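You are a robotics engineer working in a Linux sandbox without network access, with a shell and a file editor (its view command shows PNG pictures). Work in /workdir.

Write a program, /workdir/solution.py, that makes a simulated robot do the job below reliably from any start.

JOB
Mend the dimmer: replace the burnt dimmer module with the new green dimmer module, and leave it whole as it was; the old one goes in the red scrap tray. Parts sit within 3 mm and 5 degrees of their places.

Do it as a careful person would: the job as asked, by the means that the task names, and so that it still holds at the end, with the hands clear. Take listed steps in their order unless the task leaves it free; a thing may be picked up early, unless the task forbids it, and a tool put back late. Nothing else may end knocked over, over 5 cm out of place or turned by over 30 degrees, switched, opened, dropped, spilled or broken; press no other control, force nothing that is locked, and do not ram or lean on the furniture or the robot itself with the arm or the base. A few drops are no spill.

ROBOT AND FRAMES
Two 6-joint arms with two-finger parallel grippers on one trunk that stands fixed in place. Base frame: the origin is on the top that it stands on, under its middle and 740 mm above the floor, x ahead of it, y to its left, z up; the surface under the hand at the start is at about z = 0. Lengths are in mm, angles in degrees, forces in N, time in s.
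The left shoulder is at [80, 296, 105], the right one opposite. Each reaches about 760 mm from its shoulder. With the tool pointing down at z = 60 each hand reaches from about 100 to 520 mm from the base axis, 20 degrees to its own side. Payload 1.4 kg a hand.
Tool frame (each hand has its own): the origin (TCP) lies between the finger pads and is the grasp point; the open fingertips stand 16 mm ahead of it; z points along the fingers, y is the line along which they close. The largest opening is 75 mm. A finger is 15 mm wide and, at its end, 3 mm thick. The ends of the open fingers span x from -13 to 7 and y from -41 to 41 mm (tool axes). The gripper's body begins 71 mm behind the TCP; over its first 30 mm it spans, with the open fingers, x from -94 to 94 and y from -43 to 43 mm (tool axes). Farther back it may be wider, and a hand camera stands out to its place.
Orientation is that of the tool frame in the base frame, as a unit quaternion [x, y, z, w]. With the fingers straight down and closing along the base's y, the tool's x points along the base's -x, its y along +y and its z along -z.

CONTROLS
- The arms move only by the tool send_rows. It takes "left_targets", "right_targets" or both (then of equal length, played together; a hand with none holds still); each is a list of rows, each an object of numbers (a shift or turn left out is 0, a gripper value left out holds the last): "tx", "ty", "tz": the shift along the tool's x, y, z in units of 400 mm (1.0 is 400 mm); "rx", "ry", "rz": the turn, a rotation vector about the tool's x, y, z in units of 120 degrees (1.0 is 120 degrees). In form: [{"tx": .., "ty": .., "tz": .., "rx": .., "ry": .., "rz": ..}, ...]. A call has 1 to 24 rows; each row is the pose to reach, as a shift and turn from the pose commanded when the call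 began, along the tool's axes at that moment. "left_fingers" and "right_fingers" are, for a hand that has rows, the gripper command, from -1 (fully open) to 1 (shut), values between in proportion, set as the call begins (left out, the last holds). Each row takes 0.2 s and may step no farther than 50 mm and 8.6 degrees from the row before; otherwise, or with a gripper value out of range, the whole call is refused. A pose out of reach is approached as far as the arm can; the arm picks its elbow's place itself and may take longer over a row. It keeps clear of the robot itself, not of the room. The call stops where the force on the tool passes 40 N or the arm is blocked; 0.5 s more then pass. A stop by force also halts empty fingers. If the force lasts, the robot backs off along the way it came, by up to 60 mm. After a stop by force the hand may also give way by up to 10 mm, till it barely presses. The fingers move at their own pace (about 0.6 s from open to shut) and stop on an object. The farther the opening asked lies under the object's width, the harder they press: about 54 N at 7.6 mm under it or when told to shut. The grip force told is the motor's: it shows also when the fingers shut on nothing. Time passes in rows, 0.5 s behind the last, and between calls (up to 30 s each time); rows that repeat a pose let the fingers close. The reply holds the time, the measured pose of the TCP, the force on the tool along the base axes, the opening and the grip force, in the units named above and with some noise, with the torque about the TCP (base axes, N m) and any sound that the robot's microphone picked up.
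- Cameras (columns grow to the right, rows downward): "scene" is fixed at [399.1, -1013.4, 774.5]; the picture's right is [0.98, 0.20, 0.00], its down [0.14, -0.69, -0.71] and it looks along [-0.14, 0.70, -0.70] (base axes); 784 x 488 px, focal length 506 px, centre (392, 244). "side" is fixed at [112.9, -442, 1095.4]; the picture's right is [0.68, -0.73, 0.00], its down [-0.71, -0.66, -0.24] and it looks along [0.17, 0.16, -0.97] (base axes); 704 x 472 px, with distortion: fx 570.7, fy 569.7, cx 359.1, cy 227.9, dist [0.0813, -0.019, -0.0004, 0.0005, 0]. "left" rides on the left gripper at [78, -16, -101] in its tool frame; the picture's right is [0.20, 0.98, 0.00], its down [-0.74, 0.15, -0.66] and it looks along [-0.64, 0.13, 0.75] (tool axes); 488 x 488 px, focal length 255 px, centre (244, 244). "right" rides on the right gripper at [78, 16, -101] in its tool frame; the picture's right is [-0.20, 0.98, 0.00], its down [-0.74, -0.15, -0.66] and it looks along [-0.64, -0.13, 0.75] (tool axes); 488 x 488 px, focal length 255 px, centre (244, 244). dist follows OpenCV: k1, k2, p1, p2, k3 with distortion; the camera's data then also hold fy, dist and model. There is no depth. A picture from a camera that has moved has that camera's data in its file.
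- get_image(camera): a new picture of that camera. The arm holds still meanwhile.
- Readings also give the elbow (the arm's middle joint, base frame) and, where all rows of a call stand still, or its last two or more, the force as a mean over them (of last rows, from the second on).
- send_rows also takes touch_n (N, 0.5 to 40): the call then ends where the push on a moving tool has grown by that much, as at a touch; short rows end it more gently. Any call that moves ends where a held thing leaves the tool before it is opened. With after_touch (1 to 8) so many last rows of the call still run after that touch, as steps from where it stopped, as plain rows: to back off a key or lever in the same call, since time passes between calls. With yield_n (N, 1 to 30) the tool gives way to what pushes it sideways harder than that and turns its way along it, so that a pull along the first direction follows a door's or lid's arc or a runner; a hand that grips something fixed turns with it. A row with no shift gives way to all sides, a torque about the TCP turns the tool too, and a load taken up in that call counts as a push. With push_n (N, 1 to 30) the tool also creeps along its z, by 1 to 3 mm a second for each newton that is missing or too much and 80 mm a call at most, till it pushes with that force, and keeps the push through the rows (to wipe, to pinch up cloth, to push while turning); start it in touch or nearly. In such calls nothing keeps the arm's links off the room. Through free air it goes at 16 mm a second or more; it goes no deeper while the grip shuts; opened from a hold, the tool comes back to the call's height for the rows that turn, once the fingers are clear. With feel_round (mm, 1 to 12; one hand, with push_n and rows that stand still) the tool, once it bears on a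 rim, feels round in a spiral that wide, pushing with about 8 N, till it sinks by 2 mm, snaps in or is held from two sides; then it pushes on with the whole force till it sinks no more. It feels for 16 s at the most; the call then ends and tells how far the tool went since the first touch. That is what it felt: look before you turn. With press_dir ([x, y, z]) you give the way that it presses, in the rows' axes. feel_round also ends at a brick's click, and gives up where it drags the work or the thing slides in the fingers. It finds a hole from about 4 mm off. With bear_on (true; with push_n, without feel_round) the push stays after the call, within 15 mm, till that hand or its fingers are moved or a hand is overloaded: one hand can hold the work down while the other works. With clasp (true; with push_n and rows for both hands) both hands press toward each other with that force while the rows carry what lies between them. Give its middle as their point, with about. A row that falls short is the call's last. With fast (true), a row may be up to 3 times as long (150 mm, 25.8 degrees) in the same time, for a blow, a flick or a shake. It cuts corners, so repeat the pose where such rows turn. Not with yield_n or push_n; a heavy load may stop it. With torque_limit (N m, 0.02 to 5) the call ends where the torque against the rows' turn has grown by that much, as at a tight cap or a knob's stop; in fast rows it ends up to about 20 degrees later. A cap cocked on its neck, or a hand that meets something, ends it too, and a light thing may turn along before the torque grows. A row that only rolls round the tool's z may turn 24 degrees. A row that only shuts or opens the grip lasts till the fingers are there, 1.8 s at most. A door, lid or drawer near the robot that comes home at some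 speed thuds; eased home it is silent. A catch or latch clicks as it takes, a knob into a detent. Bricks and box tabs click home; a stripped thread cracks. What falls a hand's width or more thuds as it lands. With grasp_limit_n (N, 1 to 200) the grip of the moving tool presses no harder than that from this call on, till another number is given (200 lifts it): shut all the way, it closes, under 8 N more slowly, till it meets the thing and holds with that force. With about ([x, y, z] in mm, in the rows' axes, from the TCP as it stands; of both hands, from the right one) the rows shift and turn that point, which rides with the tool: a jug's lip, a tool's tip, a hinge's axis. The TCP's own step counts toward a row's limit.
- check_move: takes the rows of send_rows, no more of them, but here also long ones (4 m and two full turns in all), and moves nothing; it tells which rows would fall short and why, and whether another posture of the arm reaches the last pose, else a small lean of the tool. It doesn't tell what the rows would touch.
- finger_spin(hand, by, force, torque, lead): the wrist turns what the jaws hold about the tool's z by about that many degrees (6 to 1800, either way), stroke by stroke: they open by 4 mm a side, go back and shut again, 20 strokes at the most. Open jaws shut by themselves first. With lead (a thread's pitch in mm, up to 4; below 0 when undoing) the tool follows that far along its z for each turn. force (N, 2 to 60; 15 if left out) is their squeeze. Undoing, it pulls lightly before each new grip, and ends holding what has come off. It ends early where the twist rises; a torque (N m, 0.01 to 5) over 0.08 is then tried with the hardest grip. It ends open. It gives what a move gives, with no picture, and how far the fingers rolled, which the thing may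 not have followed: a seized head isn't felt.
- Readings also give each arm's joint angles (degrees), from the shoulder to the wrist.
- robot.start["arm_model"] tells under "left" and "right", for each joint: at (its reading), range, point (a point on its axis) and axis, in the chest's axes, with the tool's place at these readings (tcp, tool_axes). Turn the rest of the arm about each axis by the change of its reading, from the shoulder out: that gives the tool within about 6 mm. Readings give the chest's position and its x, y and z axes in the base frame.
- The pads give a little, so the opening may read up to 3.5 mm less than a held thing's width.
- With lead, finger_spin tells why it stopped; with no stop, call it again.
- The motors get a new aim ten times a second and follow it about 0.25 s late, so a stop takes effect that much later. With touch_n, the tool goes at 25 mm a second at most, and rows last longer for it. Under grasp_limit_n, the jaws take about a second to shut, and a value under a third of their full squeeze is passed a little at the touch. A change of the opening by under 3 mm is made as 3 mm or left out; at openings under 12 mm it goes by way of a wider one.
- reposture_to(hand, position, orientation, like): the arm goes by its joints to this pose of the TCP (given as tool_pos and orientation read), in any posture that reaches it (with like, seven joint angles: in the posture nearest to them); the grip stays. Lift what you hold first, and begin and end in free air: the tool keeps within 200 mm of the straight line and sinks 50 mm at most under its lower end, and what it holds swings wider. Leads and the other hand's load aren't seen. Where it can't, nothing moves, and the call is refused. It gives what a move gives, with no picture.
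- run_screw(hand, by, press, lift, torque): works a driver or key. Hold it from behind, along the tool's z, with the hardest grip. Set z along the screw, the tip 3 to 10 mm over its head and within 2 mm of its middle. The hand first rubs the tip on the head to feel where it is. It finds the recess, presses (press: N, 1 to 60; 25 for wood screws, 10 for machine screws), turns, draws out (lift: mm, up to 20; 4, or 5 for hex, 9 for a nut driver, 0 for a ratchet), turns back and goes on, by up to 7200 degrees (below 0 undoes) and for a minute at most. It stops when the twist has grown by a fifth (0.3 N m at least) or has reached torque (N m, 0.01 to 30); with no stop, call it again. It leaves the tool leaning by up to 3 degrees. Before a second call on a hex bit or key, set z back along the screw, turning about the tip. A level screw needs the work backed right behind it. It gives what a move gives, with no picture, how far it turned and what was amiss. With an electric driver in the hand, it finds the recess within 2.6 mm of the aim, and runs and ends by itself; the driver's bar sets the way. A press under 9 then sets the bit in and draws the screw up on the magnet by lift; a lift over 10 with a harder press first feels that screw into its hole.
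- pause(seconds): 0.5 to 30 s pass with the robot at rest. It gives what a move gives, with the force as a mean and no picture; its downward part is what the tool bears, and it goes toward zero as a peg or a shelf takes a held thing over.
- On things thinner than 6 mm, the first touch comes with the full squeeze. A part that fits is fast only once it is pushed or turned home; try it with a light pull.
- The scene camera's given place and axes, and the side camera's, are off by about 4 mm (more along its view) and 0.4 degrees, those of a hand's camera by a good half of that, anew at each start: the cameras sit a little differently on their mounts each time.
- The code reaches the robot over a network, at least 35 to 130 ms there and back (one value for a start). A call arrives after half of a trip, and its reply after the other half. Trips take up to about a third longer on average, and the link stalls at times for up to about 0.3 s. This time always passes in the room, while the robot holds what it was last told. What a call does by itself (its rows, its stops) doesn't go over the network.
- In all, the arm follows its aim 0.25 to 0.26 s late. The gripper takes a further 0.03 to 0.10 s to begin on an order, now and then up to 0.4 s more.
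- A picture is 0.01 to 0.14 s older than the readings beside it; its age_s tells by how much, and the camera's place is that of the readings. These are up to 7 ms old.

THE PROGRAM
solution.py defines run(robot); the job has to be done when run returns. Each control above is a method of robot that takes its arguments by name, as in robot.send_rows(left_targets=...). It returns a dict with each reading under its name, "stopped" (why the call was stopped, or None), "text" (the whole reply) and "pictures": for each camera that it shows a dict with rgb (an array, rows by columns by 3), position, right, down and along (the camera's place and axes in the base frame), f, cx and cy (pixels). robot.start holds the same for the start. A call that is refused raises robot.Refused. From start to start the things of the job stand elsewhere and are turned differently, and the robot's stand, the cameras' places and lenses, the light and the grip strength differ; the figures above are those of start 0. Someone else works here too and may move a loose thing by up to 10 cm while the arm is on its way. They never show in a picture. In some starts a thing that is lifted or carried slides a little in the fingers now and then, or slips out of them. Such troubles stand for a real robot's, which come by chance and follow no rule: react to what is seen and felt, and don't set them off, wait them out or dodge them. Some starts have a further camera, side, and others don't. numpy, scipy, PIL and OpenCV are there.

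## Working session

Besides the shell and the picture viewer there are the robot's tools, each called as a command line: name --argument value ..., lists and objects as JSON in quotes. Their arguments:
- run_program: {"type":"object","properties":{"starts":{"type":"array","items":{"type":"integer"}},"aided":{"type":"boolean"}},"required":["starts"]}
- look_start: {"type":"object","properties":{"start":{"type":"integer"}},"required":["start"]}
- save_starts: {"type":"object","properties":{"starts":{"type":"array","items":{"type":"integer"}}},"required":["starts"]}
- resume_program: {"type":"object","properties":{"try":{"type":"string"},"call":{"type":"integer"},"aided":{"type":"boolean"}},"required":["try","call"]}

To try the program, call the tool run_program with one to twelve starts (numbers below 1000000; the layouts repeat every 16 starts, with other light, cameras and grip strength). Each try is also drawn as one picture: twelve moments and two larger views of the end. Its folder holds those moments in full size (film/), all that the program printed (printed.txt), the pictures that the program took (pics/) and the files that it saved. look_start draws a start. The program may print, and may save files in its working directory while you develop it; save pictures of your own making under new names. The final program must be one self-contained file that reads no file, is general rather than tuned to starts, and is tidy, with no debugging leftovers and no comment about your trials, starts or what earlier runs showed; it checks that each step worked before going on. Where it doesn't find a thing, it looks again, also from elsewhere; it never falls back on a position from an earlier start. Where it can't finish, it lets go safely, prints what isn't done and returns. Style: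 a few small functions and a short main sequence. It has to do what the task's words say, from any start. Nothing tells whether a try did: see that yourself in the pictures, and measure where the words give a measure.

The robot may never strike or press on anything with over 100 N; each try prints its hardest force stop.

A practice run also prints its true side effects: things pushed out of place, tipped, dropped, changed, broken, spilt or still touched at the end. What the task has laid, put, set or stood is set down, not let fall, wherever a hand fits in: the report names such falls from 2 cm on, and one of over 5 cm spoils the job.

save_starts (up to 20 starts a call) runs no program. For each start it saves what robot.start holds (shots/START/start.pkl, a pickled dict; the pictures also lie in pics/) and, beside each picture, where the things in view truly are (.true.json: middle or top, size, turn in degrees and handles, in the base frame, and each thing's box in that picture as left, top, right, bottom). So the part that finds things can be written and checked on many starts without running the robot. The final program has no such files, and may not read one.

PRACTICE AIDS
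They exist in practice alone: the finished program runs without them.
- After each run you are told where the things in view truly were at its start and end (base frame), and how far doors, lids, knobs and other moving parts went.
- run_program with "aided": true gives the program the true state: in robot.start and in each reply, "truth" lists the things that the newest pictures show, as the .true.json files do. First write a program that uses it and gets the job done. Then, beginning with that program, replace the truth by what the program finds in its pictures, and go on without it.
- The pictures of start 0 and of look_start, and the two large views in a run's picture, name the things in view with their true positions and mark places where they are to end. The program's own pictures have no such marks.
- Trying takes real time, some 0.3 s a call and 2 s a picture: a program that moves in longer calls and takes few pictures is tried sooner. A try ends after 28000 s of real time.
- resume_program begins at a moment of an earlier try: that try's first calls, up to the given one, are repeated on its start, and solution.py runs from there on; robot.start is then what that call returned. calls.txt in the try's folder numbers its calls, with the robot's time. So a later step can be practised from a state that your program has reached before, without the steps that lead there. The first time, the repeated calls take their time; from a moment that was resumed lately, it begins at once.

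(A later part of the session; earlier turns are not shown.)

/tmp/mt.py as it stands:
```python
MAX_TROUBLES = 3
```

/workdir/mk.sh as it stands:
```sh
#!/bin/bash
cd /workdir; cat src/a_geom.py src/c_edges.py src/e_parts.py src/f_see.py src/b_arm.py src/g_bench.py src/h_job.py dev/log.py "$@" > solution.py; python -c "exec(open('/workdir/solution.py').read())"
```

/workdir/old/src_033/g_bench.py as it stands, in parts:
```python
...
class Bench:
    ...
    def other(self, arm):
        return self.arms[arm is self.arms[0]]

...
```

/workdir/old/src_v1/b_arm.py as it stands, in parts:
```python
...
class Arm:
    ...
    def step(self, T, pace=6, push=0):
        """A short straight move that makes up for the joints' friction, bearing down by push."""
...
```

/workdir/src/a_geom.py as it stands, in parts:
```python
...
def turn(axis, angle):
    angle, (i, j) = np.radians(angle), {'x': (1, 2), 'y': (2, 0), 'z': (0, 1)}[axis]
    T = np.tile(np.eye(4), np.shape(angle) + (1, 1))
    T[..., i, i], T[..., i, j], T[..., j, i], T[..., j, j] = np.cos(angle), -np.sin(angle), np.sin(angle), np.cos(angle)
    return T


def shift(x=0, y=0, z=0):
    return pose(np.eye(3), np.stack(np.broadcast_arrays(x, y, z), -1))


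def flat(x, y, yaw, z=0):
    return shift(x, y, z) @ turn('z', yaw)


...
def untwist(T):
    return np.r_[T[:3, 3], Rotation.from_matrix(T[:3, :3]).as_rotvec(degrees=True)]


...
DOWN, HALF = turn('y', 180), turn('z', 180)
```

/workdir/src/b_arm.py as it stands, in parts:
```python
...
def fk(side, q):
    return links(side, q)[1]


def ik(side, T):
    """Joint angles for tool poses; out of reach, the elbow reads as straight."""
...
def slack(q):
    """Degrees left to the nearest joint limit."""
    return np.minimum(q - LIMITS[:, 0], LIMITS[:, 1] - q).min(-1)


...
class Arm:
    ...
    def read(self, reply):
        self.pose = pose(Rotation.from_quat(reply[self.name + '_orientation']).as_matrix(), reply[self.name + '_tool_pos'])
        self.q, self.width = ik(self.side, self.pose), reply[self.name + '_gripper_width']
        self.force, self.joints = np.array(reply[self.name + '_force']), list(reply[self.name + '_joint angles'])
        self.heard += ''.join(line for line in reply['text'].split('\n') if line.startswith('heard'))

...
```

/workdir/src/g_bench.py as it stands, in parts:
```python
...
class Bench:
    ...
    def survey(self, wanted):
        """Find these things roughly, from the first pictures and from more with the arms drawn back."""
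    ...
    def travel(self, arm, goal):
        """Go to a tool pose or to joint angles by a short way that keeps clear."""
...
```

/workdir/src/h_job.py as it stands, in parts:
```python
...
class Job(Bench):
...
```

```bash
cd /workdir; cat src/h_job.py; cat dev/log.py; cat res.sh; cat dev/show.sh
```

```text
# ---------------------------------------------------------------- the job

GRASPS = [(turn('z', yaw) @ turn('y', -lean) @ DOWN, toll) for lean, toll in ((0, 0), (20, 20), (35, 35), (50, 75)) for yaw in (0, 180)]
HOLDS = np.array([end @ shift(60.5, 0, EAR) @ turn('z', toward) @ turn('y', lean) @ turn('z', spin - toward) @ DOWN @ inv(TIP)
                  for end in (np.eye(4), HALF) for toward in range(-60, 61, 20) for lean in (25, 32, 40)
                  for spin in (-105, -90, -75, 75, 90, 105)])
PULLS = shift(z=[53] * 2 + [29] * 4) @ turn('z', (90, -90, 0, 180, 0, 180)) @ turn('y', [0] * 4 + [-20] * 2) @ DOWN


def tipped(shape, x, y, z, *rise):
    """A part with its lowest corner at (x, y, z) from that corner's place, and the opposite sides raised."""
    corner = shape.size * (1, 1, 0)
    slope = np.degrees(np.divide(rise, 2 * corner[:2]))
    return shift(*corner + (x, y, z)) @ turn('x', -slope[1]) @ turn('y', slope[0]) @ shift(*-corner)


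# Module and cover go in with one corner first; sliding that corner home lines them up with the base.
MODULE_WAY = np.array([tipped(NEW, x, y, RIM + z, rise, rise) for x, y, z, rise in (
    (-3, -3, 4, 6), (-3, -3, -3, 6), (2, 1.5, -3, 6), (5, 3.5, -4, 3), (7, 5, -5, 0), (7, 5, -10, 0))])
COVER_WAY = np.array([tipped(COVER, by, by, RIM + z, 3 * rise, 2 * rise) for by, z, rise in (
    (1.5, 1, 1), (1.5, -5, 1), (-3, -5, 1), (-4, -7, 0))])


class Job(Bench):
    def __init__(self, robot):
        super().__init__(robot)
        self.dimmer, self.tray = Thing('dimmer', WHOLE, EAR + 21), Thing('scrap tray', TRAY)
        self.knob = Thing('knob', KNOB, 19, KNOB_SEAT, WHOLE)
        self.cover = Thing('cover', COVER, 21, EAR, COVERED)
        self.old = Thing('burnt module', OLD, 28, FLOOR, BASE.under(OLD, FLOOR))
        self.new = Thing('new module', NEW, 27, FLOOR, BASE.under(NEW, FLOOR))
        self.stack([self.old, self.cover, self.knob])
        self.home = self.worker = self.ear = None

    def stack(self, parts):
        self.parts, self.dimmer.shape = parts, parts[-1].fitted if parts else BASE

    def carrier(self, thing):
        return next((arm for arm in self.arms if arm.load is thing), None)

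    def support(self, thing):
        """What has to be seen in order to grasp a thing, and the thing's pose on that."""
        return (self.dimmer, shift(z=thing.seat)) if thing in self.parts else (thing, np.eye(4))

    def grasps(self, thing, arms):
        """Each way to hold a thing: arm, tool pose on the thing, and a toll for leaning.

        A pull would tip the base, so the knob is taken across it and the cover near the held ear."""
        middle, care = shift(z=thing.grip), .33 if thing in (self.old, self.dimmer) else 1
        if thing is self.knob and thing in self.parts:
            middle = middle @ turn('z', 90)
        if thing is self.cover and thing in self.parts:
            middle = middle @ shift(8 * np.sign(self.ear[0, 3]))
        return [(arm, middle @ grasp, care * toll) for arm in arms for grasp, toll in GRASPS]

    def choose(self, thing, goals, beside):
        """The best arm and grasp, if possible one that also serves at one of the goals."""
        seen, on = self.support(thing)
        arms = [self.holder.other] if self.holder else self.arms
        options = []
        for arm, grasp, toll in self.grasps(thing, arms):
            here = self.room(arm, (level(seen.pose) @ on @ grasp)[None], self.around(seen))[0]
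            there = self.room(arm, goals @ grasp, [thing] + beside).max()
            if here > -15 and slack(ik(arm.side, level(seen.pose) @ on @ grasp)) > 2:
                options.append((3 * min(here, 15) + (min(there, 15) if there > 0 else -25) - toll + 3 * (arm is self.worker), arm, grasp))
        if not options:
            raise Lost(seen)
        log('choose', thing.name, [(round(o[0]), o[1].name) for o in options])
        return max(options, key=lambda option: option[0])[1:]

    def station(self):
        """A place for the dimmer, an arm and a hold, such that the other arm can pull off knob and cover."""
        here, (free, space) = level(self.dimmer.pose), self.free_places(self.dimmer)
        places, options = np.r_[here[None], free[space > 30]], []
        either = lambda merits: np.minimum(merits[:2].max(0), merits[2:].max(0))
        for worker, holder in (self.arms, self.arms[::-1]):
            room = np.array([self.room(worker, places @ tool, [self.dimmer]) for tool in PULLS])
            able = np.flatnonzero(either(room) > 0)
            q = ik(holder.side, places[able, None] @ HOLDS)
            at, hold = np.nonzero(slack(q) > 10)
            some = np.argsort(self.rng.random(len(at)) * able[at].clip(max=1))[:30000]
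            q, at, hold = q[at[some], hold[some]], able[at[some]], HOLDS[hold[some]]
            aims, lag = pressing(holder.side, q, 26, TIP)
            merit = np.min([3 * slack(aims) - 5, LAG + 15 - lag, 3 * slack(ik(holder.side, places[at] @ HOVER @ hold))], 0)
            q, at, hold, aims, merit = (each[merit > 0][:3000] for each in (q, at, hold, aims, merit))
            if len(q):
                gaps = [gap(worker.balls(ik(worker.side, np.array([places[at] @ tool, places[at] @ HOVER @ tool])), 65),
                            holder.balls(q, 0)).min(0) for tool in PULLS]
                merit = np.min([merit, either(np.minimum(room[:, at], gaps)), self.clearance(holder, q, [self.dimmer], 0),
                                gap(holder.balls(aims, 0), (POSTS[:, :3], POSTS[:, 3])) - 35], 0).clip(max=22)
                worth = merit + 6 * (at == 0) - .01 * norm(places[at, :2, 3] - here[:2, 3], axis=1)
                best = (worth - .02 * abs(heading(inv(here) @ places[at]))).argmax()
                options += [(worth[best], places[at[best]], holder, hold[best])] * bool(merit[best] > 0)
                log('station', holder.name, len(q), merit[best], worth[best], untwist(places[at[best]])[[0, 1, 5]], at[best] == 0, hold[best][:3, 2])
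        if not options:
            raise Trouble('no place where both hands can work on the dimmer')
        return max(options, key=lambda option: option[0])[1:]

    def hold(self):
        """Press the base down by an ear, after moving the dimmer to where that can be done."""
        if self.holder:
            return
        if self.home is None:
            arm, grasp = self.choose(self.dimmer, level(self.dimmer.pose)[None], [])
            self.use(arm)
            self.locate(arm, self.dimmer, HOVER @ grasp)
            self.home = level(self.dimmer.pose)
        place, arm, hold = self.station()
        if self.carrier(self.dimmer) or norm(untwist(inv(place) @ level(self.dimmer.pose))) > 1:
            self.move(self.dimmer, place)
        self.use(arm)
        self.travel(arm, level(self.dimmer.pose) @ HOVER @ hold)
        arm.grip(0)
        self.locate(arm, self.dimmer, HOVER @ hold)
        self.descend(arm, self.dimmer, shift(z=-2) @ hold)
        for force in (6, 18, 25, 26):
            arm.press(force)
        self.holder, self.ear = arm, inv(self.dimmer.pose) @ arm.pose
        if not self.spot(self.look(arm), self.dimmer, 30) or norm((inv(self.dimmer.pose) @ arm.pose - hold)[:3, 3]) > 7:
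            raise Trouble("the holding hand is not on the base's ear")
        log('hold', untwist(inv(hold) @ inv(self.dimmer.pose) @ arm.pose), arm.force)
        self.ear = inv(self.dimmer.pose) @ arm.pose

    def let_go(self):
        arm = self.holder
        if arm:
            self.holder, arm.skew = None, np.eye(4)
            arm.relax()
            arm.glide(shift(z=25) @ arm.pose)
            self.back_off(arm)

    def descend(self, arm, thing, tool):
        """Come down to this tool pose on a thing, with a last look from just above."""
        if self.holder:
            self.holder.skew = thing.pose @ self.ear @ inv(self.holder.pose)
        self.line_up(arm, thing, shift(z=24) @ tool, 3)
        arm.glide(thing.pose @ tool)

    def take(self, thing, goals, beside):
        """Grasp a thing and lift it, pulling it off if it sits on the dimmer."""
        arm, grasp = self.choose(thing, goals, beside)
        seen, on = self.support(thing)
        self.worker = arm
        self.use(arm)
        arm.grip(min(75, 2 * thing.shape.size[1] + 24))
        self.locate(arm, seen, HOVER @ on @ grasp)
        self.descend(arm, seen, on @ grasp)
        arm.grip(0)
        log('take', thing.name, arm.name, arm.width, untwist(inv(grasp) @ inv(seen.pose @ on) @ arm.pose))
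        if abs(arm.width + 1 - 2 * thing.shape.size[1]) > 4:
            raise Trouble(f'the grasp of the {thing.name} failed')
        start, thing.pose = arm.pose, seen.pose @ on
        if thing in self.parts:
            if thing not in (self.old, self.new):
                self.pull(arm, thing)
            self.stack(self.parts[:-1])
        else:
            self.things.remove(thing)
            self.bare |= outside(thing, CELLS) < 50
        arm.load, arm.held = thing, inv(start) @ thing.pose
        lift = max(35, self.dimmer.shape.size[2] + 15 - on[2, 3]) if seen is not thing else 35
        arm.glide(shift(z=max(lift, arm.pose[2, 3] - start[2, 3])) @ start)
        self.look(arm)
        return arm

    def pull(self, arm, thing):
        start, arm.heard = arm.pose, ''
        for height in range(8, 90, 8):
            try:
                arm.run([ik(arm.side, shift(z=height) @ start)], 4)
            except Trouble:
                if 'pop' not in arm.heard:
                    raise
            log('  pull', height, (arm.pose - start)[:3, 3], arm.force, self.holder.force, arm.heard)
            if 'pop' in arm.heard:
                return
            if arm.force[2] < -32 or arm.pose[2, 3] > start[2, 3] + 28:
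                break
        arm.run([ik(arm.side, start)], 4)
        raise Trouble(f'the {thing.name} did not come off')

    def release(self, arm):
        """Let go of the load and rise; returns it."""
        thing = arm.load
        arm.relax()
        thing.pose = arm.pose @ arm.held
        arm.grip(min(75, arm.width + 18))
        arm.load, arm.held = None, np.eye(4)
        arm.glide(shift(z=20) @ arm.pose, HOVER @ arm.pose, pace=12)
        return thing

    def set_down(self, arm, place, lift=35):
        """Carry the load over this place, lower it until it stands, and let go."""
        tool = place @ inv(arm.held)
        self.travel(arm, shift(z=lift) @ tool)
        arm.glide(shift(z=10) @ tool)
        for _ in range(8):
            height = arm.pose[2, 3]
            arm.run([ik(arm.side, shift(z=-6) @ fk(arm.side, arm.goal))], 3)
            log('  lower', (arm.pose - tool)[:3, 3], arm.force)
            if height - arm.pose[2, 3] < 3:
                break
        self.things.append(self.release(arm))

    def park(self, arm, goals, beside):
        """Set the load down near by, where an arm can take it on to one of the goals."""
        thing, grasp = arm.load, inv(arm.held)
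        thing.pose = level(arm.pose @ arm.held)
        places, space = self.free_places(thing)
        merit = np.minimum(self.room(arm, places @ grasp, [thing]), space - 15)
        places, merit = places[merit > 0], merit[merit > 0]
        arm.load, holder, self.holder = None, self.holder, None
        onward = [np.minimum(self.room(then, places @ tool, [thing]), room) - toll
                  for then, tool, toll in self.grasps(thing, self.arms)
                  for room in [self.room(then, goals @ tool, [thing] + beside).max()] if room > 0]
        arm.load, self.holder = thing, holder
        if not len(places) or not onward:
            raise Trouble(f'no place for the {thing.name}')
        merit = merit.clip(max=30) + np.max(onward, 0).clip(max=25) + 100 * (np.max(onward, 0) > -15)
        merit -= .05 * norm(places[:, :2, 3] - thing.pose[:2, 3], axis=1) + .03 * abs(heading(inv(thing.pose) @ places))
        log('park', thing.name, merit.max(), untwist(places[merit.argmax()]))
        self.set_down(arm, places[merit.argmax()])

    def bring(self, thing, goals, beside):
        """Get a thing into a hand that reaches one of the goals, if need be by way of the bench."""
        for _ in range(3):
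            arm = self.carrier(thing) or self.take(thing, goals, beside)
            self.let_go()
            self.use(arm)
            room = self.room(arm, goals @ inv(arm.held), [thing] + beside)
            if room.max() > 0:
                return arm, (room.clip(max=25) - np.linspace(0, 5, len(goals))).argmax()
            self.park(arm, goals, beside)
        raise Trouble(f'no arm can bring the {thing.name} to its place')

    def move(self, thing, place):
        arm, _ = self.bring(thing, place[None], [])
        self.set_down(arm, place)

    def take_off(self, part):
        seat = lambda: (level(self.dimmer.pose) @ shift(z=part.seat))[None]
        if part in self.parts:
            self.hold()
            self.take(part, seat(), [self.dimmer])
        if self.carrier(part):
            self.park(self.carrier(part), seat(), [self.dimmer])

    def scrap(self):
        """Take the burnt module out and set it down in the tray."""
        spots = np.array([flat(x, 0, yaw, FLOOR) for x in (0, -15, 15) for yaw in range(0, 360, 30)])
        self.let_go()
        arm, best = self.bring(self.old, level(self.tray.pose) @ spots, [self.tray])
        self.locate(arm, self.tray, spots[best] @ inv(arm.held) @ shift(z=-85))
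        self.set_down(arm, self.tray.pose @ spots[best], 45)
        picture = self.look(arm)
        on_top = picture.classes(self.old.pose, OLD.rim[:, :3] * (.6, .6, 0) + (0, 0, 18))
        if np.isin(on_top, (RED, BENCH)).mean() > .4 or not self.spot(picture, self.tray, 30) or outside(self.tray, self.old.pose[None, :3, 3] + (0, 0, 10)) > -5:
            raise Trouble('the burnt module is not in the tray')
        self.things.remove(self.old)

    def insert(self, arm, way, tolerance, entered):
        """Line the load up at the first pose of the way, follow the rest, and try again until it has entered."""
        bias = np.zeros(2)
        for _ in range(8):
            self.line_up(arm, self.dimmer, shift(*bias) @ way[0], tolerance)
            arm.glide(*self.dimmer.pose @ shift(*bias) @ way[1:] @ inv(arm.held), pace=3)
            reached = self.offset(arm, self.dimmer)
            if reached[2, 3] < entered:
                return
            bias = (bias - .4 * reached[:2, 3]).clip(-1.5, 1.5)
            arm.relax()
        raise Trouble(f'the {arm.load.name} does not go in')

    def snap(self, arm):
        arm.heard = ''
        for force in (5, 11, 16, 21, 25, 29, 32):
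            arm.press(force)
            log('  press', force, arm.force, arm.heard)
            if 'snap' in arm.heard:
                return
        raise Trouble(f'the {arm.load.name} did not snap home')

    def put_on(self, part):
        """Fit a part to the dimmer and check that it sits in its place."""
        if part not in self.parts:
            seats = shift(z=part.seat) @ turn('z', [0, 180] if part is self.new else [0])
            arm, best = self.bring(part, level(self.dimmer.pose) @ seats, [self.dimmer])
            above = shift(z=self.dimmer.shape.size[2] + 20 - part.seat) @ seats[best]
            self.locate(arm, self.dimmer, above @ inv(arm.held), VIEWS[1:] if part is self.cover else VIEWS)
            self.travel(arm, self.dimmer.pose @ above @ inv(arm.held))
            if part is self.new:
                facing = turn('z', 180 * (arm.held[0, 0] > 0))
                self.insert(arm, seats[best] @ shift(z=-FLOOR) @ facing @ MODULE_WAY @ facing, 1.5, FLOOR + 3)
            elif part is self.cover:
                self.insert(arm, shift(z=(RIM + 13, RIM + 3)), .7, RIM + 6.5)
                arm.glide(*self.dimmer.pose @ COVER_WAY @ inv(arm.held), pace=3)
                log('corner', untwist(self.offset(arm, self.dimmer)))
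                self.snap(arm)
            else:
                self.insert(arm, shift(z=(SHAFT + 2.5, SHAFT - 6)), .6, SHAFT - 3)
                self.snap(arm)
            self.release(arm)
            self.stack(self.parts + [part])
        self.check(part)

    def check(self, part):
        arm = self.worker
        self.use(arm)
        self.locate(arm, self.dimmer, inv(level(self.dimmer.pose)) @ arm.pose)
        seat = self.dimmer.pose @ shift(z=part.seat)
        found, share = best_fit(arm.picture, part.shape, seat)
        log('check', part.name, share, untwist(inv(seat) @ found), picture=(arm.picture, part.shape, found))
        if share < .6 or abs(untwist(inv(seat) @ found)).max() > 3:
            if part is self.new:
                self.stack(self.parts[:-1])
                self.things.append(part)
            raise Trouble(f'the {part.name} does not sit in its place')

    def put_back(self):
        if self.carrier(self.dimmer) or norm(untwist(inv(self.home) @ level(self.dimmer.pose))) > 25:
            self.move(self.dimmer, self.home)

    def recover(self):
        """After a mishap: ease off, lift the working hand, and note a load that has been lost."""
        for arm in self.arms:
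            if arm is self.holder:
                continue
            if arm.load and arm.width < 2 * arm.load.shape.size[1] - 6:
                thing, arm.load.pose = arm.load, level(arm.pose @ arm.held)
                if self.dimmer in self.around(thing):
                    thing.pose = shift(z=min(self.dimmer.shape.size[2], thing.seat + 10)) @ thing.pose
                self.things.append(thing)
                arm.load, arm.held = None, np.eye(4)
            if arm.pose[2, 3] < 80:
                arm.relax()
                if not arm.load and arm.width > 10:
                    arm.grip(min(75, arm.width + 18))
                arm.glide(shift(z=95 - arm.pose[2, 3]) @ arm.pose)
            if not arm.load:
                arm.grip(75)
        self.let_go()

    def attempt(self, step, *things):
        """Whether the step worked, within a few tries."""
        trouble = None
        for count in range(8):
            try:
                if trouble:
                    self.recover()
                if count in (3, 6):
                    self.empty_hands()
                if isinstance(trouble, Lost):
                    self.sweep(trouble.thing)
                step(*things)
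                return True
            except (Trouble, ValueError, self.robot.Refused) as error:
                trouble = error
                print('trouble:', trouble)
                log('TROUBLE', trouble)
        return False

    def empty_hands(self):
        self.let_go()
        for arm in self.arms:
            if arm.load:
                self.park(arm, level(arm.pose @ arm.held)[None], [])

    def finish(self):
        """Set down whatever is held and take both hands away."""
        self.empty_hands()
        for arm in self.arms:
            self.rest(arm)


def run(robot):
    job = Job(robot)
    steps = [('find the things', job.survey, [job.tray, job.dimmer, job.new]),
             ('take the knob off', job.take_off, job.knob),
             ('take the cover off', job.take_off, job.cover),
             ('put the burnt module in the tray', job.scrap),
             ('fit the new module', job.put_on, job.new),
             ('fit the cover', job.put_on, job.cover),
             ('fit the knob', job.put_on, job.knob),
             ('put the dimmer back', job.put_back)]
    while steps and (log('STEP', steps[0][0]) or job.attempt(*steps[0][1:])):
        steps.pop(0)
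    if steps:
        print('not done:', ', '.join(step[0] for step in steps))
        job.attempt(job.recover)
    if not job.attempt(job.finish):
        print('not done: take the hands away')


import pickle as _pk, base64 as _b64, zlib as _zl, io as _io, contextlib as _cl, traceback as _tb
np.set_printoptions(precision=2, suppress=True, linewidth=200)
_N = [0]; _S = dict(calls=0, truth=None, clock=0, fresh=False, job=None, step=0); STATE = None; MAX_TROUBLES = 99
class Enough(Exception): pass
_NAMES = ['leaflet', 'dimmer', 'tray', 'knob', 'cover', 'old', 'new']
def _enc(job, v):
    if isinstance(v, Thing): return ('@thing', next(n for n in _NAMES if getattr(job, n) is v))
    if isinstance(v, Arm): return ('@arm', job.arms.index(v))
    if isinstance(v, list): return [_enc(job, x) for x in v]
    return v
def _dec(job, v):
    if isinstance(v, tuple) and isinstance(v[0], str): return getattr(job, v[1]) if v[0] == '@thing' else job.arms[v[1]]
    if isinstance(v, list): return [_dec(job, x) for x in v]
    return v
def _vars(job, o): return {k: _enc(job, v) for k, v in vars(o).items() if k not in _NAMES + ['robot', 'other', 'picture', 'shape', 'fitted', 'arms', 'pictures']}
def snapshot(job):
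    s = dict(job=_vars(job, job), arms=[_vars(job, a) for a in job.arms], things={n: _vars(job, getattr(job, n)) for n in _NAMES}, step=_S['step'] - ('TROUBLE' in [getattr(f.frame.f_locals.get('a'), '__getitem__', lambda i: 0)(0) for f in __import__('inspect').stack()[1:2]]), calls=_S['calls'])
    open(f"state{_S['calls']}.txt", 'w').write(_b64.b64encode(_zl.compress(_pk.dumps(s))).decode())
def restore(job, s):
    for o, d in [(job, s['job'])] + list(zip(job.arms, s['arms'])) + [(getattr(job, n), s['things'][n]) for n in _NAMES]:
        for k, v in d.items(): setattr(o, k, _dec(job, v))
    job.stack(job.parts)
def log(*a, picture=None):
    tag = ''
    if picture:
        p, shape, W = picture; tag = f'[p{_N[0]}]'
        _pk.dump(dict(data=p.data, pose=p.pose, clear=np.packbits(p.clear), W=W, rim=shape.rim, marks=shape.marks, solids=shape.solids, size=shape.size, colour=shape.colour), open(f'p{_N[0]}.pkl', 'wb')); _N[0] += 1
    if a[0] == 'TROUBLE':
        if not isinstance(a[1], Trouble): _tb.print_exc(file=__import__('sys').stdout)
        snapshot(_S['job']); _S['troubles'] = _S.get('troubles', 0) + 1
        print('    at call', _S['calls']); tru()
        if _S['troubles'] >= MAX_TROUBLES: raise Enough
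        return
    if a[0] == 'STEP':
        tag += f" call {_S['calls']} t {_S['clock']}"
        if _S['job']: snapshot(_S['job'])
        _S['step'] += 1
    print(*[round(float(x), 2) if isinstance(x, float) else x for x in a], tag)
    if picture: tru()
def tru():
    if _S['truth']:
        print('      true:', ' | '.join(f"{t['name'].replace('dimmer ', '')} {np.round(t['centre']).astype(int)} y{t['yaw']:.0f} t{t.get('tilt', 0)}" for t in _S['truth'] if 'dimmer' in t['name'] and 'centre' in t))
class Spy:
    def __init__(s, robot): s.r, s.start, s.Refused = robot, robot.start, robot.Refused
    def __getattr__(s, name):
        def call(**k):
            _S['calls'] += 1
            rep = getattr(s.r, name)(**k); _S['clock'] = rep.get('clock', _S['clock'])
            t = rep.get('truth')
            if t: _S['truth'] = t['things'] if isinstance(t, dict) else t
            extra = [l for l in rep['text'].split('\n') if l.startswith('heard') or 'out of reach' in l]
            if name != 'check_move' and (extra or rep['stopped']): print('      !!', _S['calls'], name, extra, rep['stopped'])
            return rep
        return call
def with_pictures(robot):
    if not all(n in (robot.start.get('pictures') or {}) for n in ('left', 'right')):
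        robot.start = dict(robot.start, pictures={n: robot.get_image(camera=n)['pictures'][n] for n in ('left', 'right')})
_init, _attempt, main = Job.__init__, Job.attempt, run
def _job(job, robot):
    if STATE:
        s = _pk.loads(_zl.decompress(_b64.b64decode(STATE))); _S['calls'] = s['calls']; _S['skip'] = s['step']
        with_pictures(robot); anchor, Arm.anchor = Arm.anchor, lambda self: None
        _init(job, robot); Arm.anchor = anchor; restore(job, s)
    else: _init(job, robot)
    _S['job'] = job
Job.__init__ = _job
Job.attempt = lambda job, *a: True if _S['step'] <= _S.get('skip', -1) else _attempt(job, *a)
def run(robot):
    buf = _io.StringIO()
    try:
        with _cl.redirect_stdout(buf): main(Spy(robot))
    except Enough: print('stopped early')
    finally:
        text = buf.getvalue(); open('log.txt', 'w').write(text)
        lines = text.split('\n'); step = ''
        for i, l in enumerate(lines):
            if l.startswith('STEP'): step = l[5:].split('  ')[0]
            if l.startswith(('trouble', 'not done')): print(f'L{i + 1}', step, '|', l[:130])
        print('calls', _S['calls'], 'clock', _S['clock'])
#!/bin/bash
# res.sh RUN CALL [extra.py] : build a solution that resumes from a snapshot
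cd /workdir; echo "STATE = '$(cat runs/$1/state$2.txt)'" > /tmp/state.py; shift 2; ./mk.sh /tmp/state.py "$@"
#!/bin/bash
# show.sh RUN FROM TO
sed -n "${2:-1},${3:-9999}p" /workdir/runs/$1/log.txt | sed 's/burnt module/old/; s/green module/new/; s/  */ /g' | cut -c1-${4:-170}
```

```bash
cd /workdir; python - <<'E'
p='src/h_job.py'; s=open(p).read()
s=s.replace("""        if share < .6 or abs(untwist(inv(seat) @ found)).max() > 3:
""","""        miss = untwist(inv(seat) @ found)
        if share < .6 or miss[2] > 3 or abs(miss).max() > 4.5:
""")
open(p,'w').write(s)
E
echo "MAX_TROUBLES = 5" > /tmp/mt.py; ./mk.sh /tmp/mt.py
```

```text
(no output)
```

run_program --starts '[0,2,3,4,6,7]' --aided true

```text
start 0: the program ran to its end; ended at 501 s after 251 calls; force stops 0; side effects: none; picture: runs/039_start0/film.png
truly, at the start (base frame, mm): dimmer base middle [454.0, -552.0, 6.0], turned -72.0 degrees; green dimmer module middle [275.0, -348.0, 20.0], turned -43.0 degrees; dimmer cover middle [454.0, -552.0, 21.0], turned -72.0 degrees; dimmer knob middle [454.0, -552.0, 43.0], turned -72.0 degrees; red scrap tray top [175.0, -8.0, 4.0], turned -15.0 degrees; masking tape middle [359.0, 274.0, 13.0], turned 39.0 degrees; bench bin middle [246.0, 416.0, 30.0], turned -47.0 degrees; scrap tray middle [175.0, -8.0, 15.0], turned -15.0 degrees; leaflet middle [530.0, -25.0, 133.0], turned -60.0 degrees; bench bin middle [69.0, 593.0, 30.0], turned -43.0 degrees
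truly, at the end (base frame, mm): dimmer base middle [453.0, -549.0, 6.0], turned -73.0 degrees; green dimmer module middle [453.0, -549.0, 24.0], turned 107.0 degrees; dimmer cover middle [453.0, -549.0, 21.0], turned -73.0 degrees; dimmer knob middle [453.0, -549.0, 43.0], turned -72.0 degrees; burnt dimmer module middle [170.0, -11.0, 24.0], turned -16.0 degrees; red scrap tray top [175.0, -8.0, 4.0], turned -15.0 degrees; bench bin middle [246.0, 416.0, 30.0], turned -47.0 degrees; bench bin middle [69.0, 593.0, 30.0], turned -43.0 degrees; masking tape middle [359.0, 274.0, 13.0], turned 39.0 degrees
calls 251 clock 501.1

start 2: the program ran to its end; ended at 453 s after 229 calls; force stops 0; side effects: none; picture: runs/039_start2/film.png
truly, at the start (base frame, mm): dimmer base middle [284.0, 252.0, 6.0], turned -55.0 degrees; green dimmer module middle [100.0, 54.0, 20.0], turned 103.0 degrees; dimmer cover middle [284.0, 252.0, 21.0], turned -55.0 degrees; dimmer knob middle [284.0, 252.0, 43.0], turned -55.0 degrees; red scrap tray top [503.0, 394.0, 4.0], turned -135.0 degrees; scrap tray middle [503.0, 394.0, 15.0], turned -135.0 degrees; leaflet middle [551.0, -29.0, 133.0], turned -150.0 degrees; bench bin middle [274.0, -458.0, 30.0], turned -133.0 degrees
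truly, at the end (base frame, mm): dimmer base middle [282.0, 249.0, 6.0], turned -55.0 degrees; green dimmer module middle [282.0, 249.0, 24.0], turned 125.0 degrees; dimmer cover middle [282.0, 249.0, 21.0], turned -55.0 degrees; dimmer knob middle [282.0, 249.0, 43.0], turned -55.0 degrees; burnt dimmer module middle [493.0, 385.0, 24.0], turned -104.0 degrees; red scrap tray top [503.0, 394.0, 4.0], turned -135.0 degrees; bench bin middle [274.0, -458.0, 30.0], turned -133.0 degrees; leaflet middle [551.0, -29.0, 133.0], turned -150.0 degrees; scrap tray middle [503.0, 394.0, 15.0], turned -135.0 degrees
L111 fit the new module | trouble: the new module has moved
calls 229 clock 452.6

start 3: the program ran to its end; ended at 452 s after 228 calls; force stops 0; side effects: none; picture: runs/039_start3/film.png
truly, at the start (base frame, mm): dimmer base middle [238.0, -284.0, 6.0], turned -100.0 degrees; green dimmer module middle [374.0, -162.0, 20.0], turned -115.0 degrees; dimmer cover middle [238.0, -284.0, 21.0], turned -100.0 degrees; dimmer knob middle [238.0, -284.0, 43.0], turned -100.0 degrees; red scrap tray top [153.0, 42.0, 4.0], turned -13.0 degrees; masking tape middle [359.0, 345.0, 13.0], turned 39.0 degrees; leaflet middle [570.0, -40.0, 133.0], turned -41.0 degrees; scrap tray middle [153.0, 42.0, 15.0], turned -13.0 degrees
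truly, at the end (base frame, mm): dimmer base middle [237.0, -282.0, 6.0], turned -100.0 degrees; green dimmer module middle [237.0, -281.0, 24.0], turned -100.0 degrees; dimmer cover middle [237.0, -282.0, 21.0], turned -100.0 degrees; dimmer knob middle [237.0, -282.0, 43.0], turned -100.0 degrees; burnt dimmer module middle [156.0, 45.0, 24.0], turned 167.0 degrees; red scrap tray top [153.0, 42.0, 4.0], turned -13.0 degrees; masking tape middle [359.0, 345.0, 13.0], turned 39.0 degrees; scrap tray middle [153.0, 42.0, 15.0], turned -13.0 degrees; leaflet middle [570.0, -40.0, 133.0], turned -41.0 degrees
calls 228 clock 452.3

start 4: the program ran to its end; ended at 503 s after 245 calls; force stops 0; side effects: none; picture: runs/039_start4/film.png
truly, at the start (base frame, mm): dimmer base middle [275.0, 187.0, 6.0], turned -143.0 degrees; green dimmer module middle [247.0, 48.0, 20.0], turned -112.0 degrees; dimmer cover middle [275.0, 187.0, 21.0], turned -143.0 degrees; dimmer knob middle [275.0, 187.0, 43.0], turned -143.0 degrees; red scrap tray top [697.0, 162.0, 4.0], turned -178.0 degrees; leaflet middle [539.0, -136.0, 133.0], turned -173.0 degrees; scrap tray middle [697.0, 162.0, 15.0], turned -178.0 degrees; masking tape middle [740.0, -348.0, 13.0], turned -96.0 degrees
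truly, at the end (base frame, mm): dimmer base middle [269.0, 187.0, 6.0], turned -143.0 degrees; green dimmer module middle [269.0, 187.0, 24.0], turned -143.0 degrees; dimmer cover middle [269.0, 187.0, 21.0], turned -143.0 degrees; dimmer knob middle [269.0, 187.0, 43.0], turned -144.0 degrees; burnt dimmer module middle [684.0, 159.0, 24.0], turned -27.0 degrees; red scrap tray top [697.0, 162.0, 4.0], turned -178.0 degrees; leaflet middle [539.0, -136.0, 133.0], turned -173.0 degrees
L24 take the knob off | trouble: the right arm fell short
calls 245 clock 503.2

start 6: the program ran to its end; ended at 323 s after 159 calls; force stops 0; side effects: none; picture: runs/039_start6/film.png
truly, at the start (base frame, mm): dimmer base middle [229.0, -214.0, 6.0], turned -121.0 degrees; green dimmer module middle [314.0, -373.0, 20.0], turned -150.0 degrees; dimmer cover middle [229.0, -214.0, 21.0], turned -121.0 degrees; dimmer knob middle [229.0, -214.0, 43.0], turned -121.0 degrees; red scrap tray top [344.0, 290.0, 4.0], turned -102.0 degrees; scrap tray middle [344.0, 290.0, 15.0], turned -102.0 degrees; masking tape middle [698.0, 290.0, 13.0], turned -6.0 degrees; leaflet middle [600.0, -13.0, 133.0], turned -102.0 degrees; bench bin middle [718.0, 470.0, 30.0], turned -92.0 degrees; bench bin middle [718.0, -530.0, 30.0], turned -88.0 degrees
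truly, at the end (base frame, mm): dimmer base middle [229.0, -209.0, 6.0], turned -119.0 degrees; green dimmer module middle [229.0, -208.0, 24.0], turned -120.0 degrees; dimmer cover middle [118.0, -158.0, 13.0], turned -34.0 degrees; dimmer knob middle [181.0, -450.0, 9.0], turned -124.0 degrees; burnt dimmer module middle [346.0, 292.0, 24.0], turned -70.0 degrees; red scrap tray top [344.0, 290.0, 4.0], turned -102.0 degrees; scrap tray middle [344.0, 290.0, 15.0], turned -102.0 degrees
stopped early
L73 put the burnt module in the tray | trouble: the grasp of the burnt module failed
L135 fit the cover | trouble: the right arm fell short
L146 fit the cover | trouble: the right arm fell short
L157 fit the cover | trouble: the right arm fell short
L168 fit the cover | trouble: the right arm fell short
calls 159 clock 322.6

start 7: the program ran to its end; ended at 382 s after 191 calls; force stops 0; side effects: none; picture: runs/039_start7/film.png
truly, at the start (base frame, mm): dimmer base middle [248.0, -112.0, 6.0], turned -104.0 degrees; green dimmer module middle [326.0, -431.0, 20.0], turned -6.0 degrees; dimmer cover middle [248.0, -112.0, 21.0], turned -104.0 degrees; dimmer knob middle [248.0, -112.0, 43.0], turned -104.0 degrees; red scrap tray top [267.0, 354.0, 4.0], turned -58.0 degrees; scrap tray middle [267.0, 354.0, 15.0], turned -58.0 degrees; leaflet middle [551.0, -57.0, 133.0], turned -108.0 degrees; masking tape middle [648.0, 340.0, 13.0], turned -6.0 degrees; bench bin middle [668.0, 520.0, 30.0], turned -92.0 degrees; bench bin middle [668.0, -480.0, 30.0], turned -88.0 degrees
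truly, at the end (base frame, mm): dimmer base middle [243.0, -106.0, 6.0], turned -103.0 degrees; green dimmer module middle [243.0, -106.0, 24.0], turned 77.0 degrees; dimmer cover middle [243.0, -106.0, 21.0], turned -103.0 degrees; dimmer knob middle [243.0, -106.0, 43.0], turned -103.0 degrees; burnt dimmer module middle [265.0, 349.0, 24.0], turned -86.0 degrees; red scrap tray top [267.0, 354.0, 4.0], turned -58.0 degrees; scrap tray middle [267.0, 354.0, 15.0], turned -58.0 degrees
calls 191 clock 381.6
```

```bash
cd /workdir; dev/show.sh 039_start6 58 82 230; echo ...; dev/show.sh 039_start6 120 160 330; echo; dev/show.sh 039_start4 1 40 330
```

```text
 lower [-1.14 -0.26 3.16] [-0.8 -1.3 7.9] 
STEP put the old in the tray call 60 t 137.4
choose old [(48, 'left'), (35, 'left'), (23, 'right'), (16, 'right'), (11, 'right'), (38, 'right')] 
 travel right spread 0 least 23.58 ends 27.49 high 0.0 
 travel left spread 20 least 7.19 ends 7.19 high 0.0 
 spot dimmer 0.98 [ 213.28 -220.04 11.9 -6.69 0.25 -118.92] [p8]
 true: base [ 229 -215 6] y-121 t0 | new [ 314 -373 20] y-150 t0 | cover [ 118 -158 13] y-34 t0 | knob [ 181 -450 9] y-124 t0 | old [ 229 -214 24] y-121 t0
 travel left spread 20 least 26.74 ends 26.74 high 0.0 
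 offset 0.93 [ 4.62 -5.12 48.08 0.07 145.83 -0.68] [ 1.4 -2.8 -0.1] [p9]
 true: base [ 229 -215 6] y-121 t0 | new [ 314 -373 20] y-150 t0 | cover [ 118 -158 13] y-34 t0 | knob [ 181 -450 9] y-124 t0 | old [ 229 -214 24] y-121 t0
 miss [-0.64 5.04 -9.19 -0.5 -0.83 0.11] 
 offset 0.91 [ -1.02 0.59 57.36 0.08 144.69 -0.09] [ 1.1 -3.3 0.2] [p10]
 true: base [ 229 -215 6] y-121 t0 | new [ 314 -373 20] y-150 t0 | cover [ 118 -158 13] y-34 t0 | knob [ 181 -450 9] y-124 t0 | old [ 229 -214 24] y-121 t0
 miss [-0.05 -0.59 1.7 -0.08 0.31 -0.04] 
take old left 52.9 [ 5.1 0.88 4.36 -0.07 0.45 -0.59] 
trouble: the grasp of the old failed
 at call 77
 true: base [ 230 -215 6] y-121 t0 | new [ 314 -373 20] y-150 t0 | cover [ 118 -158 13] y-34 t0 | knob [ 181 -450 9] y-124 t0 | old [ 230 -215 24] y-121 t0
choose old [(51, 'left'), (33, 'left'), (20, 'right'), (-9, 'right'), (-25, 'right'), (-2, 'right')] 
 travel left spread 20 least 19.78 ends 19.78 high 0.0 
 spot dimmer 0.98 [ 213.23 -219.92 10.78 -6.35 -0.47 -118.8 ] [p11]
 true: base [ 230 -215 6] y-121 t0 | new [ 314 -373 20] y-150 t0 | cover [ 118 -158 13] y-34 t0 | knob [ 181 -450 9] y-124 t0 | old [ 230 -215 24] y-121 t0
 offset 0.86 [ 4.07 -5.71 48.11 0.13 145.58 -0.57] [ 2.8 -2.5 0.6] [p12]
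 true: base [ 230 -215 6] y-121 t0 | new [ 314 -373 20] y-150 t0 | cover [ 118 -158 13] y-34 t0 | knob [ 181 -450 9] y-124 t0 | old [ 230 -215 24] y-121 t0
 miss [-1.11 5.64 -8.85 -0.44 -0.58 0.03] 
...
 true: base [ 229 -209 6] y-119 t0 | new [ 229 -208 24] y-120 t1 | cover [ 118 -158 13] y-34 t0 | knob [ 181 -450 9] y-124 t0 | old [346 292 24] y-70 t0
 travel right spread 20 least 32.66 ends 32.66 high 0.0 
 spot dimmer 0.97 [ 230.74 -207.29 -0.14 -0.52 0.99 -116.34] [p21]
 true: base [ 229 -209 6] y-119 t0 | new [ 229 -208 24] y-120 t0 | cover [ 118 -158 13] y-34 t0 | knob [ 181 -450 9] y-124 t0 | old [346 292 24] y-70 t0
check new module 0.87 [-0.7 -0.22 -1.04 -0.68 0.51 -0.07] [p22]
 true: base [ 229 -209 6] y-119 t0 | new [ 229 -208 24] y-120 t0 | cover [ 118 -158 13] y-34 t0 | knob [ 181 -450 9] y-124 t0 | old [346 292 24] y-70 t0
STEP fit the cover call 127 t 275.2
choose cover [(0, 'left'), (23, 'left'), (-29, 'left'), (23, 'right'), (63, 'right'), (-25, 'right'), (43, 'right'), (-27, 'right')] 
 travel right spread 20 least 26.26 ends 32.12 high 0.0 
 spot cover 1.0 [ 117.16 -152.88 1.01 0.05 1.52 -30.71] [p23]
 true: base [ 229 -209 6] y-119 t0 | new [ 229 -208 24] y-120 t0 | cover [ 118 -158 13] y-34 t0 | knob [ 181 -450 9] y-124 t0 | old [346 292 24] y-70 t0
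 offset 1.0 [ 1.23 -1.89 42.27 179.35 -0.13 0.05] [-0.5 -0.2 1.6] [p24]
 true: base [ 229 -209 6] y-119 t0 | new [ 229 -208 24] y-120 t0 | cover [ 118 -158 13] y-34 t0 | knob [ 181 -450 9] y-124 t0 | old [346 292 24] y-70 t0
 miss [-1.23 -1.85 -2.76 0.65 -0.03 -0.08] 
 !! 133 send_rows ["right hand out of reach, approached as far as the arm can: row 2 (row 2: the arm would meet the robot's body; short by 4.0 mm and 1.0 degrees)"] None
trouble: the right arm fell short
 at call 134
 true: base [ 229 -209 6] y-119 t0 | new [ 229 -208 24] y-120 t0 | cover [ 118 -158 13] y-34 t0 | knob [ 181 -450 9] y-124 t0 | old [346 292 24] y-70 t0
choose cover [(0, 'left'), (23, 'left'), (-29, 'left'), (23, 'right'), (63, 'right'), (-23, 'right'), (43, 'right'), (-27, 'right')] 
 travel right spread 20 least 34.52 ends 34.52 high 0.0 
 spot cover 1.0 [ 117.45 -152.24 1.03 0.16 1.52 -30.82] [p25]
 true: base [ 229 -209 6] y-119 t0 | new [ 229 -208 24] y-120 t0 | cover [ 118 -158 13] y-34 t0 | knob [ 181 -450 9] y-124 t0 | old [346 292 24] y-70 t0
 offset 1.0 [ 1.24 0.14 43.3 179.82 0.04 0.18] [0.6 0.3 0.4] [p26]
 true: base [ 229 -209 6] y-119 t0 | new [ 229 -208 24] y-120 t0 | cover [ 118 -158 13] y-34 t0 | knob [ 181 -450 9] y-124 t0 | old [346 292 24] y-70 t0
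 miss [-1.24 0.15 -1.7 0.18 -0.11 0.02] 
 !! 142 send_rows ["right hand out of reach, approached as far as the arm can: row 2 (row 2: the arm would meet the robot's body; short by 4.0 mm and 0.0 degrees)"] None
trouble: the right arm fell short
 at call 143
 true: base [ 229 -209 6] y-119 t0 | new [ 229 -208 24] y-120 t0 | cover [ 118 -158 13] y-34 t0 | knob [ 181 -450 9] y-124 t0 | old [346 292 24] y-70 t0
choose cover [(0, 'left'), (24, 'left'), (-29, 'left'), (23, 'right'), (63, 'right'), (-23, 'right'), (43, 'right'), (-26, 'right')] 
 travel right spread 20 least 34.6 ends 34.6 high 0.0 
 spot cover 1.0 [ 117.29 -152.15 1.05 0.22 1.55 -30.8 ] [p27]
 true: base [ 229 -209 6] y-119 t0 | new [ 229 -208 24] y-120 t0 | cover [ 118 -158 13] y-34 t0 | knob [ 181 -450 9] y-124 t0 | old [346 292 24] y-70 t0
 offset 1.0 [ 1.29 -0.42 43.42 179.19 -0.52 0.19] [ 0. -0.9 0.7] [p28]
 true: base [ 229 -209 6] y-119 t0 | new [ 229 -208 24] y-120 t0 | cover [ 118 -158 13] y-34 t0 | knob [ 181 -450 9] y-124 t0 | old [346 292 24] y-70 t0
 miss [-1.29 -0.39 -1.59 0.81 -0.12 -0.34] 
 !! 150 send_rows ["right hand out of reach, approached as far as the arm can: row 2 (row 2: the arm would meet the robot's body; short by 3.0 mm and 0.0 degrees)"] None
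trouble: the right arm fell short
 at call 151
 true: base [ 229 -209 6] y-119 t0 | new [ 229 -208 24] y-120 t0 | cover [ 118 -158 13] y-34 t0 | knob [ 181 -450 9] y-124 t0 | old [346 292 24] y-70 t0
choose cover [(0, 'left'), (24, 'left'), (-28, 'left'), (23, 'right'), (63, 'right'), (-23, 'right'), (43, 'right'), (-26, 'right')] 

STEP find the things call 2 t 1.7
 travel left spread 20 least 35.63 ends 35.63 high 0.0 
 travel right spread 20 least 11.61 ends 11.61 high 0.0 
survey leaflet 0.79 [ 544.56 -142.3 0. -0. -0. -172.82] 
survey scrap tray 0.74 [ 698. 164.14 0. -0. -0. -176.95] 
survey dimmer 0.64 [ 276.64 190.64 0. -0. -0. -142.56] 
survey new module 1.03 [ 253.63 44.24 0. -0. -0. -111.47] 
STEP take the knob off call 8 t 12.9
choose dimmer [(60, 'left'), (60, 'left'), (53, 'left'), (48, 'left'), (35, 'left'), (-61, 'right'), (48, 'right'), (35, 'right')] 
 travel left spread 20 least 20.0 ends 20.0 high 0.0 
 spot dimmer 1.0 [ 270.07 186.72 -0.88 -2.87 0.01 -141.73] [p0]
 true: base [275 187 6] y-143 t0 | new [247 48 20] y-112 t0 | cover [275 187 21] y-143 t0 | knob [275 187 43] y-143 t0
station right 3000 14.39 20.39 [ 270.07 186.72 -141.73] True [-0.6 0.22 -0.77] 
station left 3000 15.19 12.97 [150. 0. -90.] False [ 0.64 0. -0.77] 
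 travel left spread 20 least 17.08 ends 17.08 high 0.0 
 travel right spread 20 least -2.4 ends -2.4 high 0.0 
 travel right spread 20 least -2.31 ends -2.31 high 0.0 
 spot dimmer 0.89 [ 269.93 190.24 4.97 -1.25 3.96 -144.18] [p1]
 true: base [275 187 6] y-143 t0 | new [247 48 20] y-112 t0 | cover [275 187 21] y-143 t0 | knob [275 187 43] y-143 t0
 offset 0.94 [ 69.71 -4.23 42.38 -85.8 -111.94 15.22] [-0.7 -1.1 0.6] [p2]
 true: base [275 187 6] y-143 t0 | new [247 48 20] y-112 t0 | cover [275 187 21] y-143 t0 | knob [275 187 43] y-143 t0
 miss [ 0.55 0.65 -0.02 0.08 -0.13 0.11] 
 !! 23 send_rows ["right hand out of reach, approached as far as the arm can: row 11 (row 11: the arm would meet the robot's body; short by 8.0 mm and 1.0 degrees)"] None
trouble: the right arm fell short
 at call 24
 true: base [275 187 6] y-143 t0 | new [247 48 20] y-112 t0 | cover [275 187 21] y-143 t0 | knob [275 187 43] y-143 t0
station right 3000 20.64 20.55 [270. 180. -60.] False [-0.64 0. -0.77] 
station left 3000 14.94 12.94 [150. 30. 90.] False [-0.6 0.22 -0.77] 
choose dimmer [(60, 'left'), (20, 'left'), (13, 'left'), (8, 'left'), (-5, 'left'), (-61, 'right'), (48, 'right'), (35, 'right')] 
 travel right spread 12 least 11.31 ends 11.31 high 0.0 
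 travel left spread 20 least 13.26 ends 13.26 high 0.0 
 spot dimmer 0.99 [ 270.27 187.06 -1.02 -2.66 0.1 -141.8 ] [p3]
 true: base [275 187 6] y-143 t0 | new [247 48 20] y-112 t0 | cover [275 187 21] y-143 t0 | knob [275 187 43] y-143 t0
 offset 0.99 [ 3.14 -1.73 50.94 -0.48 -179.99 0.39] [-0.6 0. 0.7] [p4]
 true: base [275 187 6] y-143 t0 | new [247 48 20] y-112 t0 | cover [275 187 21] y-143 t0 | knob [275 187 43] y-143 t0
 miss [ 3.15 1.71 -2.07 -0.25 -0.01 -0.31] 
 offset 0.98 [ -0.27 -0.13 52.21 -0.19 179.99 0.02] [-0.3 0.1 0.5] [p5]
 true: base [275 187 6] y-143 t0 | new [247 48 20] y-112 t0 | cover [275 187 21] y-143 t0 | knob [275 187 43] y-143 t0
 miss [-0.27 0.13 -0.79 0.01 0.01 0.12] 
take dimmer left 58.3 [ 0.63 -0.16 -0.49 0.4 0.36 0.09] 
```

View /workdir/runs/039_start6/film.png

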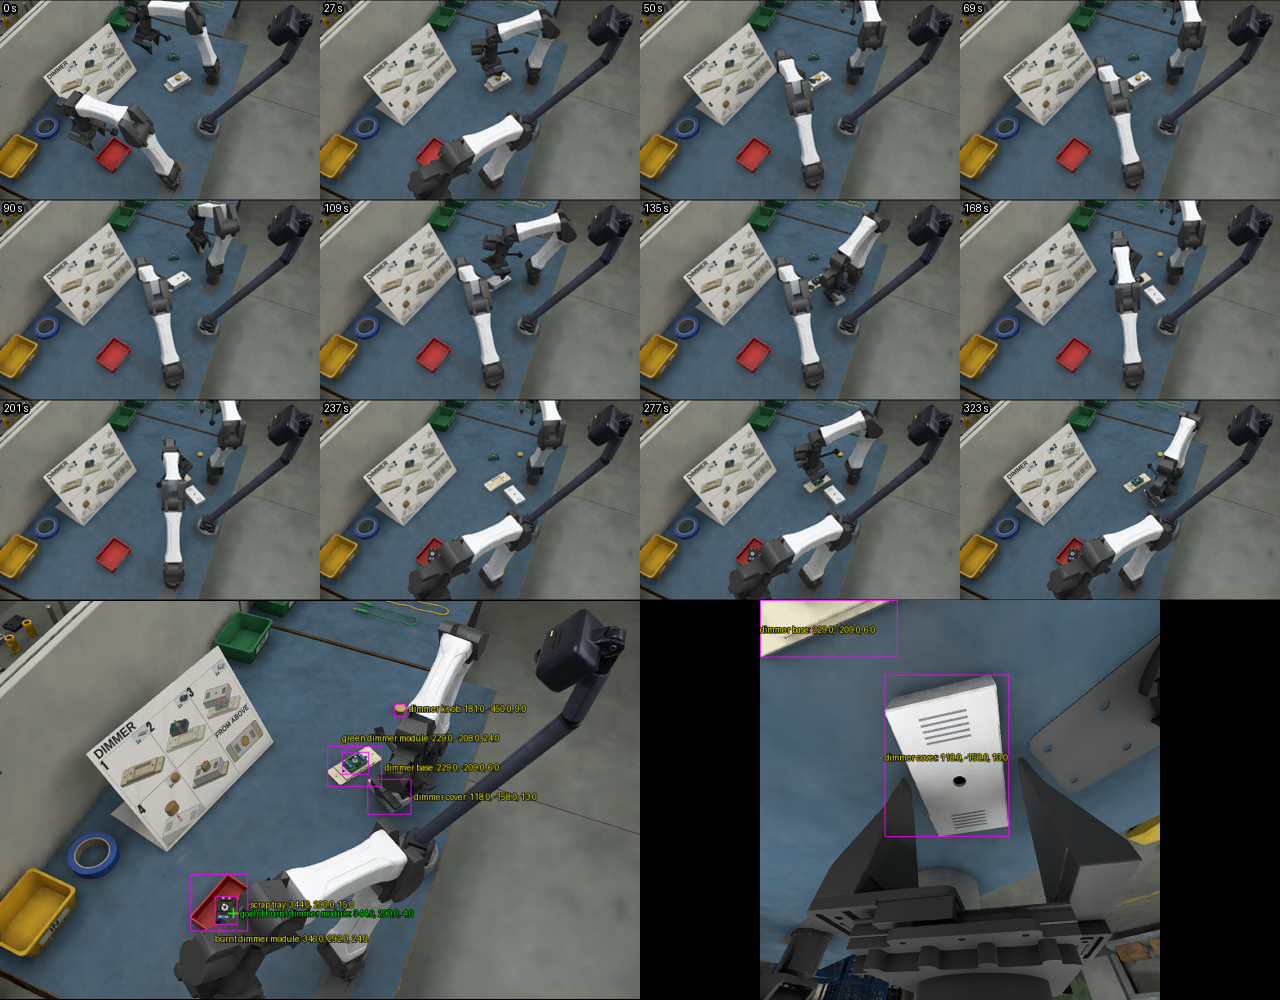

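```bash
cd /workdir; cat > /tmp/x.py <<'E'
def main(robot):
    import re, pickle
    job = Job(robot); job.survey([job.tray, job.dimmer, job.new])
    rng = np.random.default_rng(1); out = []
    arm = job.arms[1]
    job.travel(arm, flat(260, -200, 0, 170) @ DOWN)
    def ask(way):
        steps = [untwist(T) / np.repeat([400, 120], 3) for T in inv(arm.aim) @ way]
        targets = [dict(zip(('tx', 'ty', 'tz', 'rx', 'ry', 'rz'), step.tolist())) for step in steps]
        return robot.check_move(**{arm.name + '_targets': targets})
    n = 0
    while n < 400:
        T = shift(rng.uniform(-60, 220), rng.uniform(-260, 230), rng.uniform(-130, 160)) @ turn('z', rng.uniform(-180, 180)) @ turn('y', rng.uniform(0, 60)) @ turn('z', rng.uniform(-180, 180)) @ DOWN
        q1 = ik(arm.side, T)
        if slack(q1) < 4: continue
        q0 = ik(arm.side, shift(130, 0, 60) @ T)
        if slack(q0) < 4: continue
        qs = np.r_[np.linspace(arm.goal, q0, 9)[1:], np.linspace(q0, q1, 17)[1:]]
        try: r = ask(fk(arm.side, qs))
        except robot.Refused as e: print('refused', e); n += 1; continue
        out.append((qs, r['text'])); n += 1
        if n < 8: print(r['text'], list(r))
    pickle.dump(dict(out=out, other=arm.other.q), open('body.pkl', 'wb'))
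E
./mk.sh /tmp/x.py
```

```text
(no output)
```

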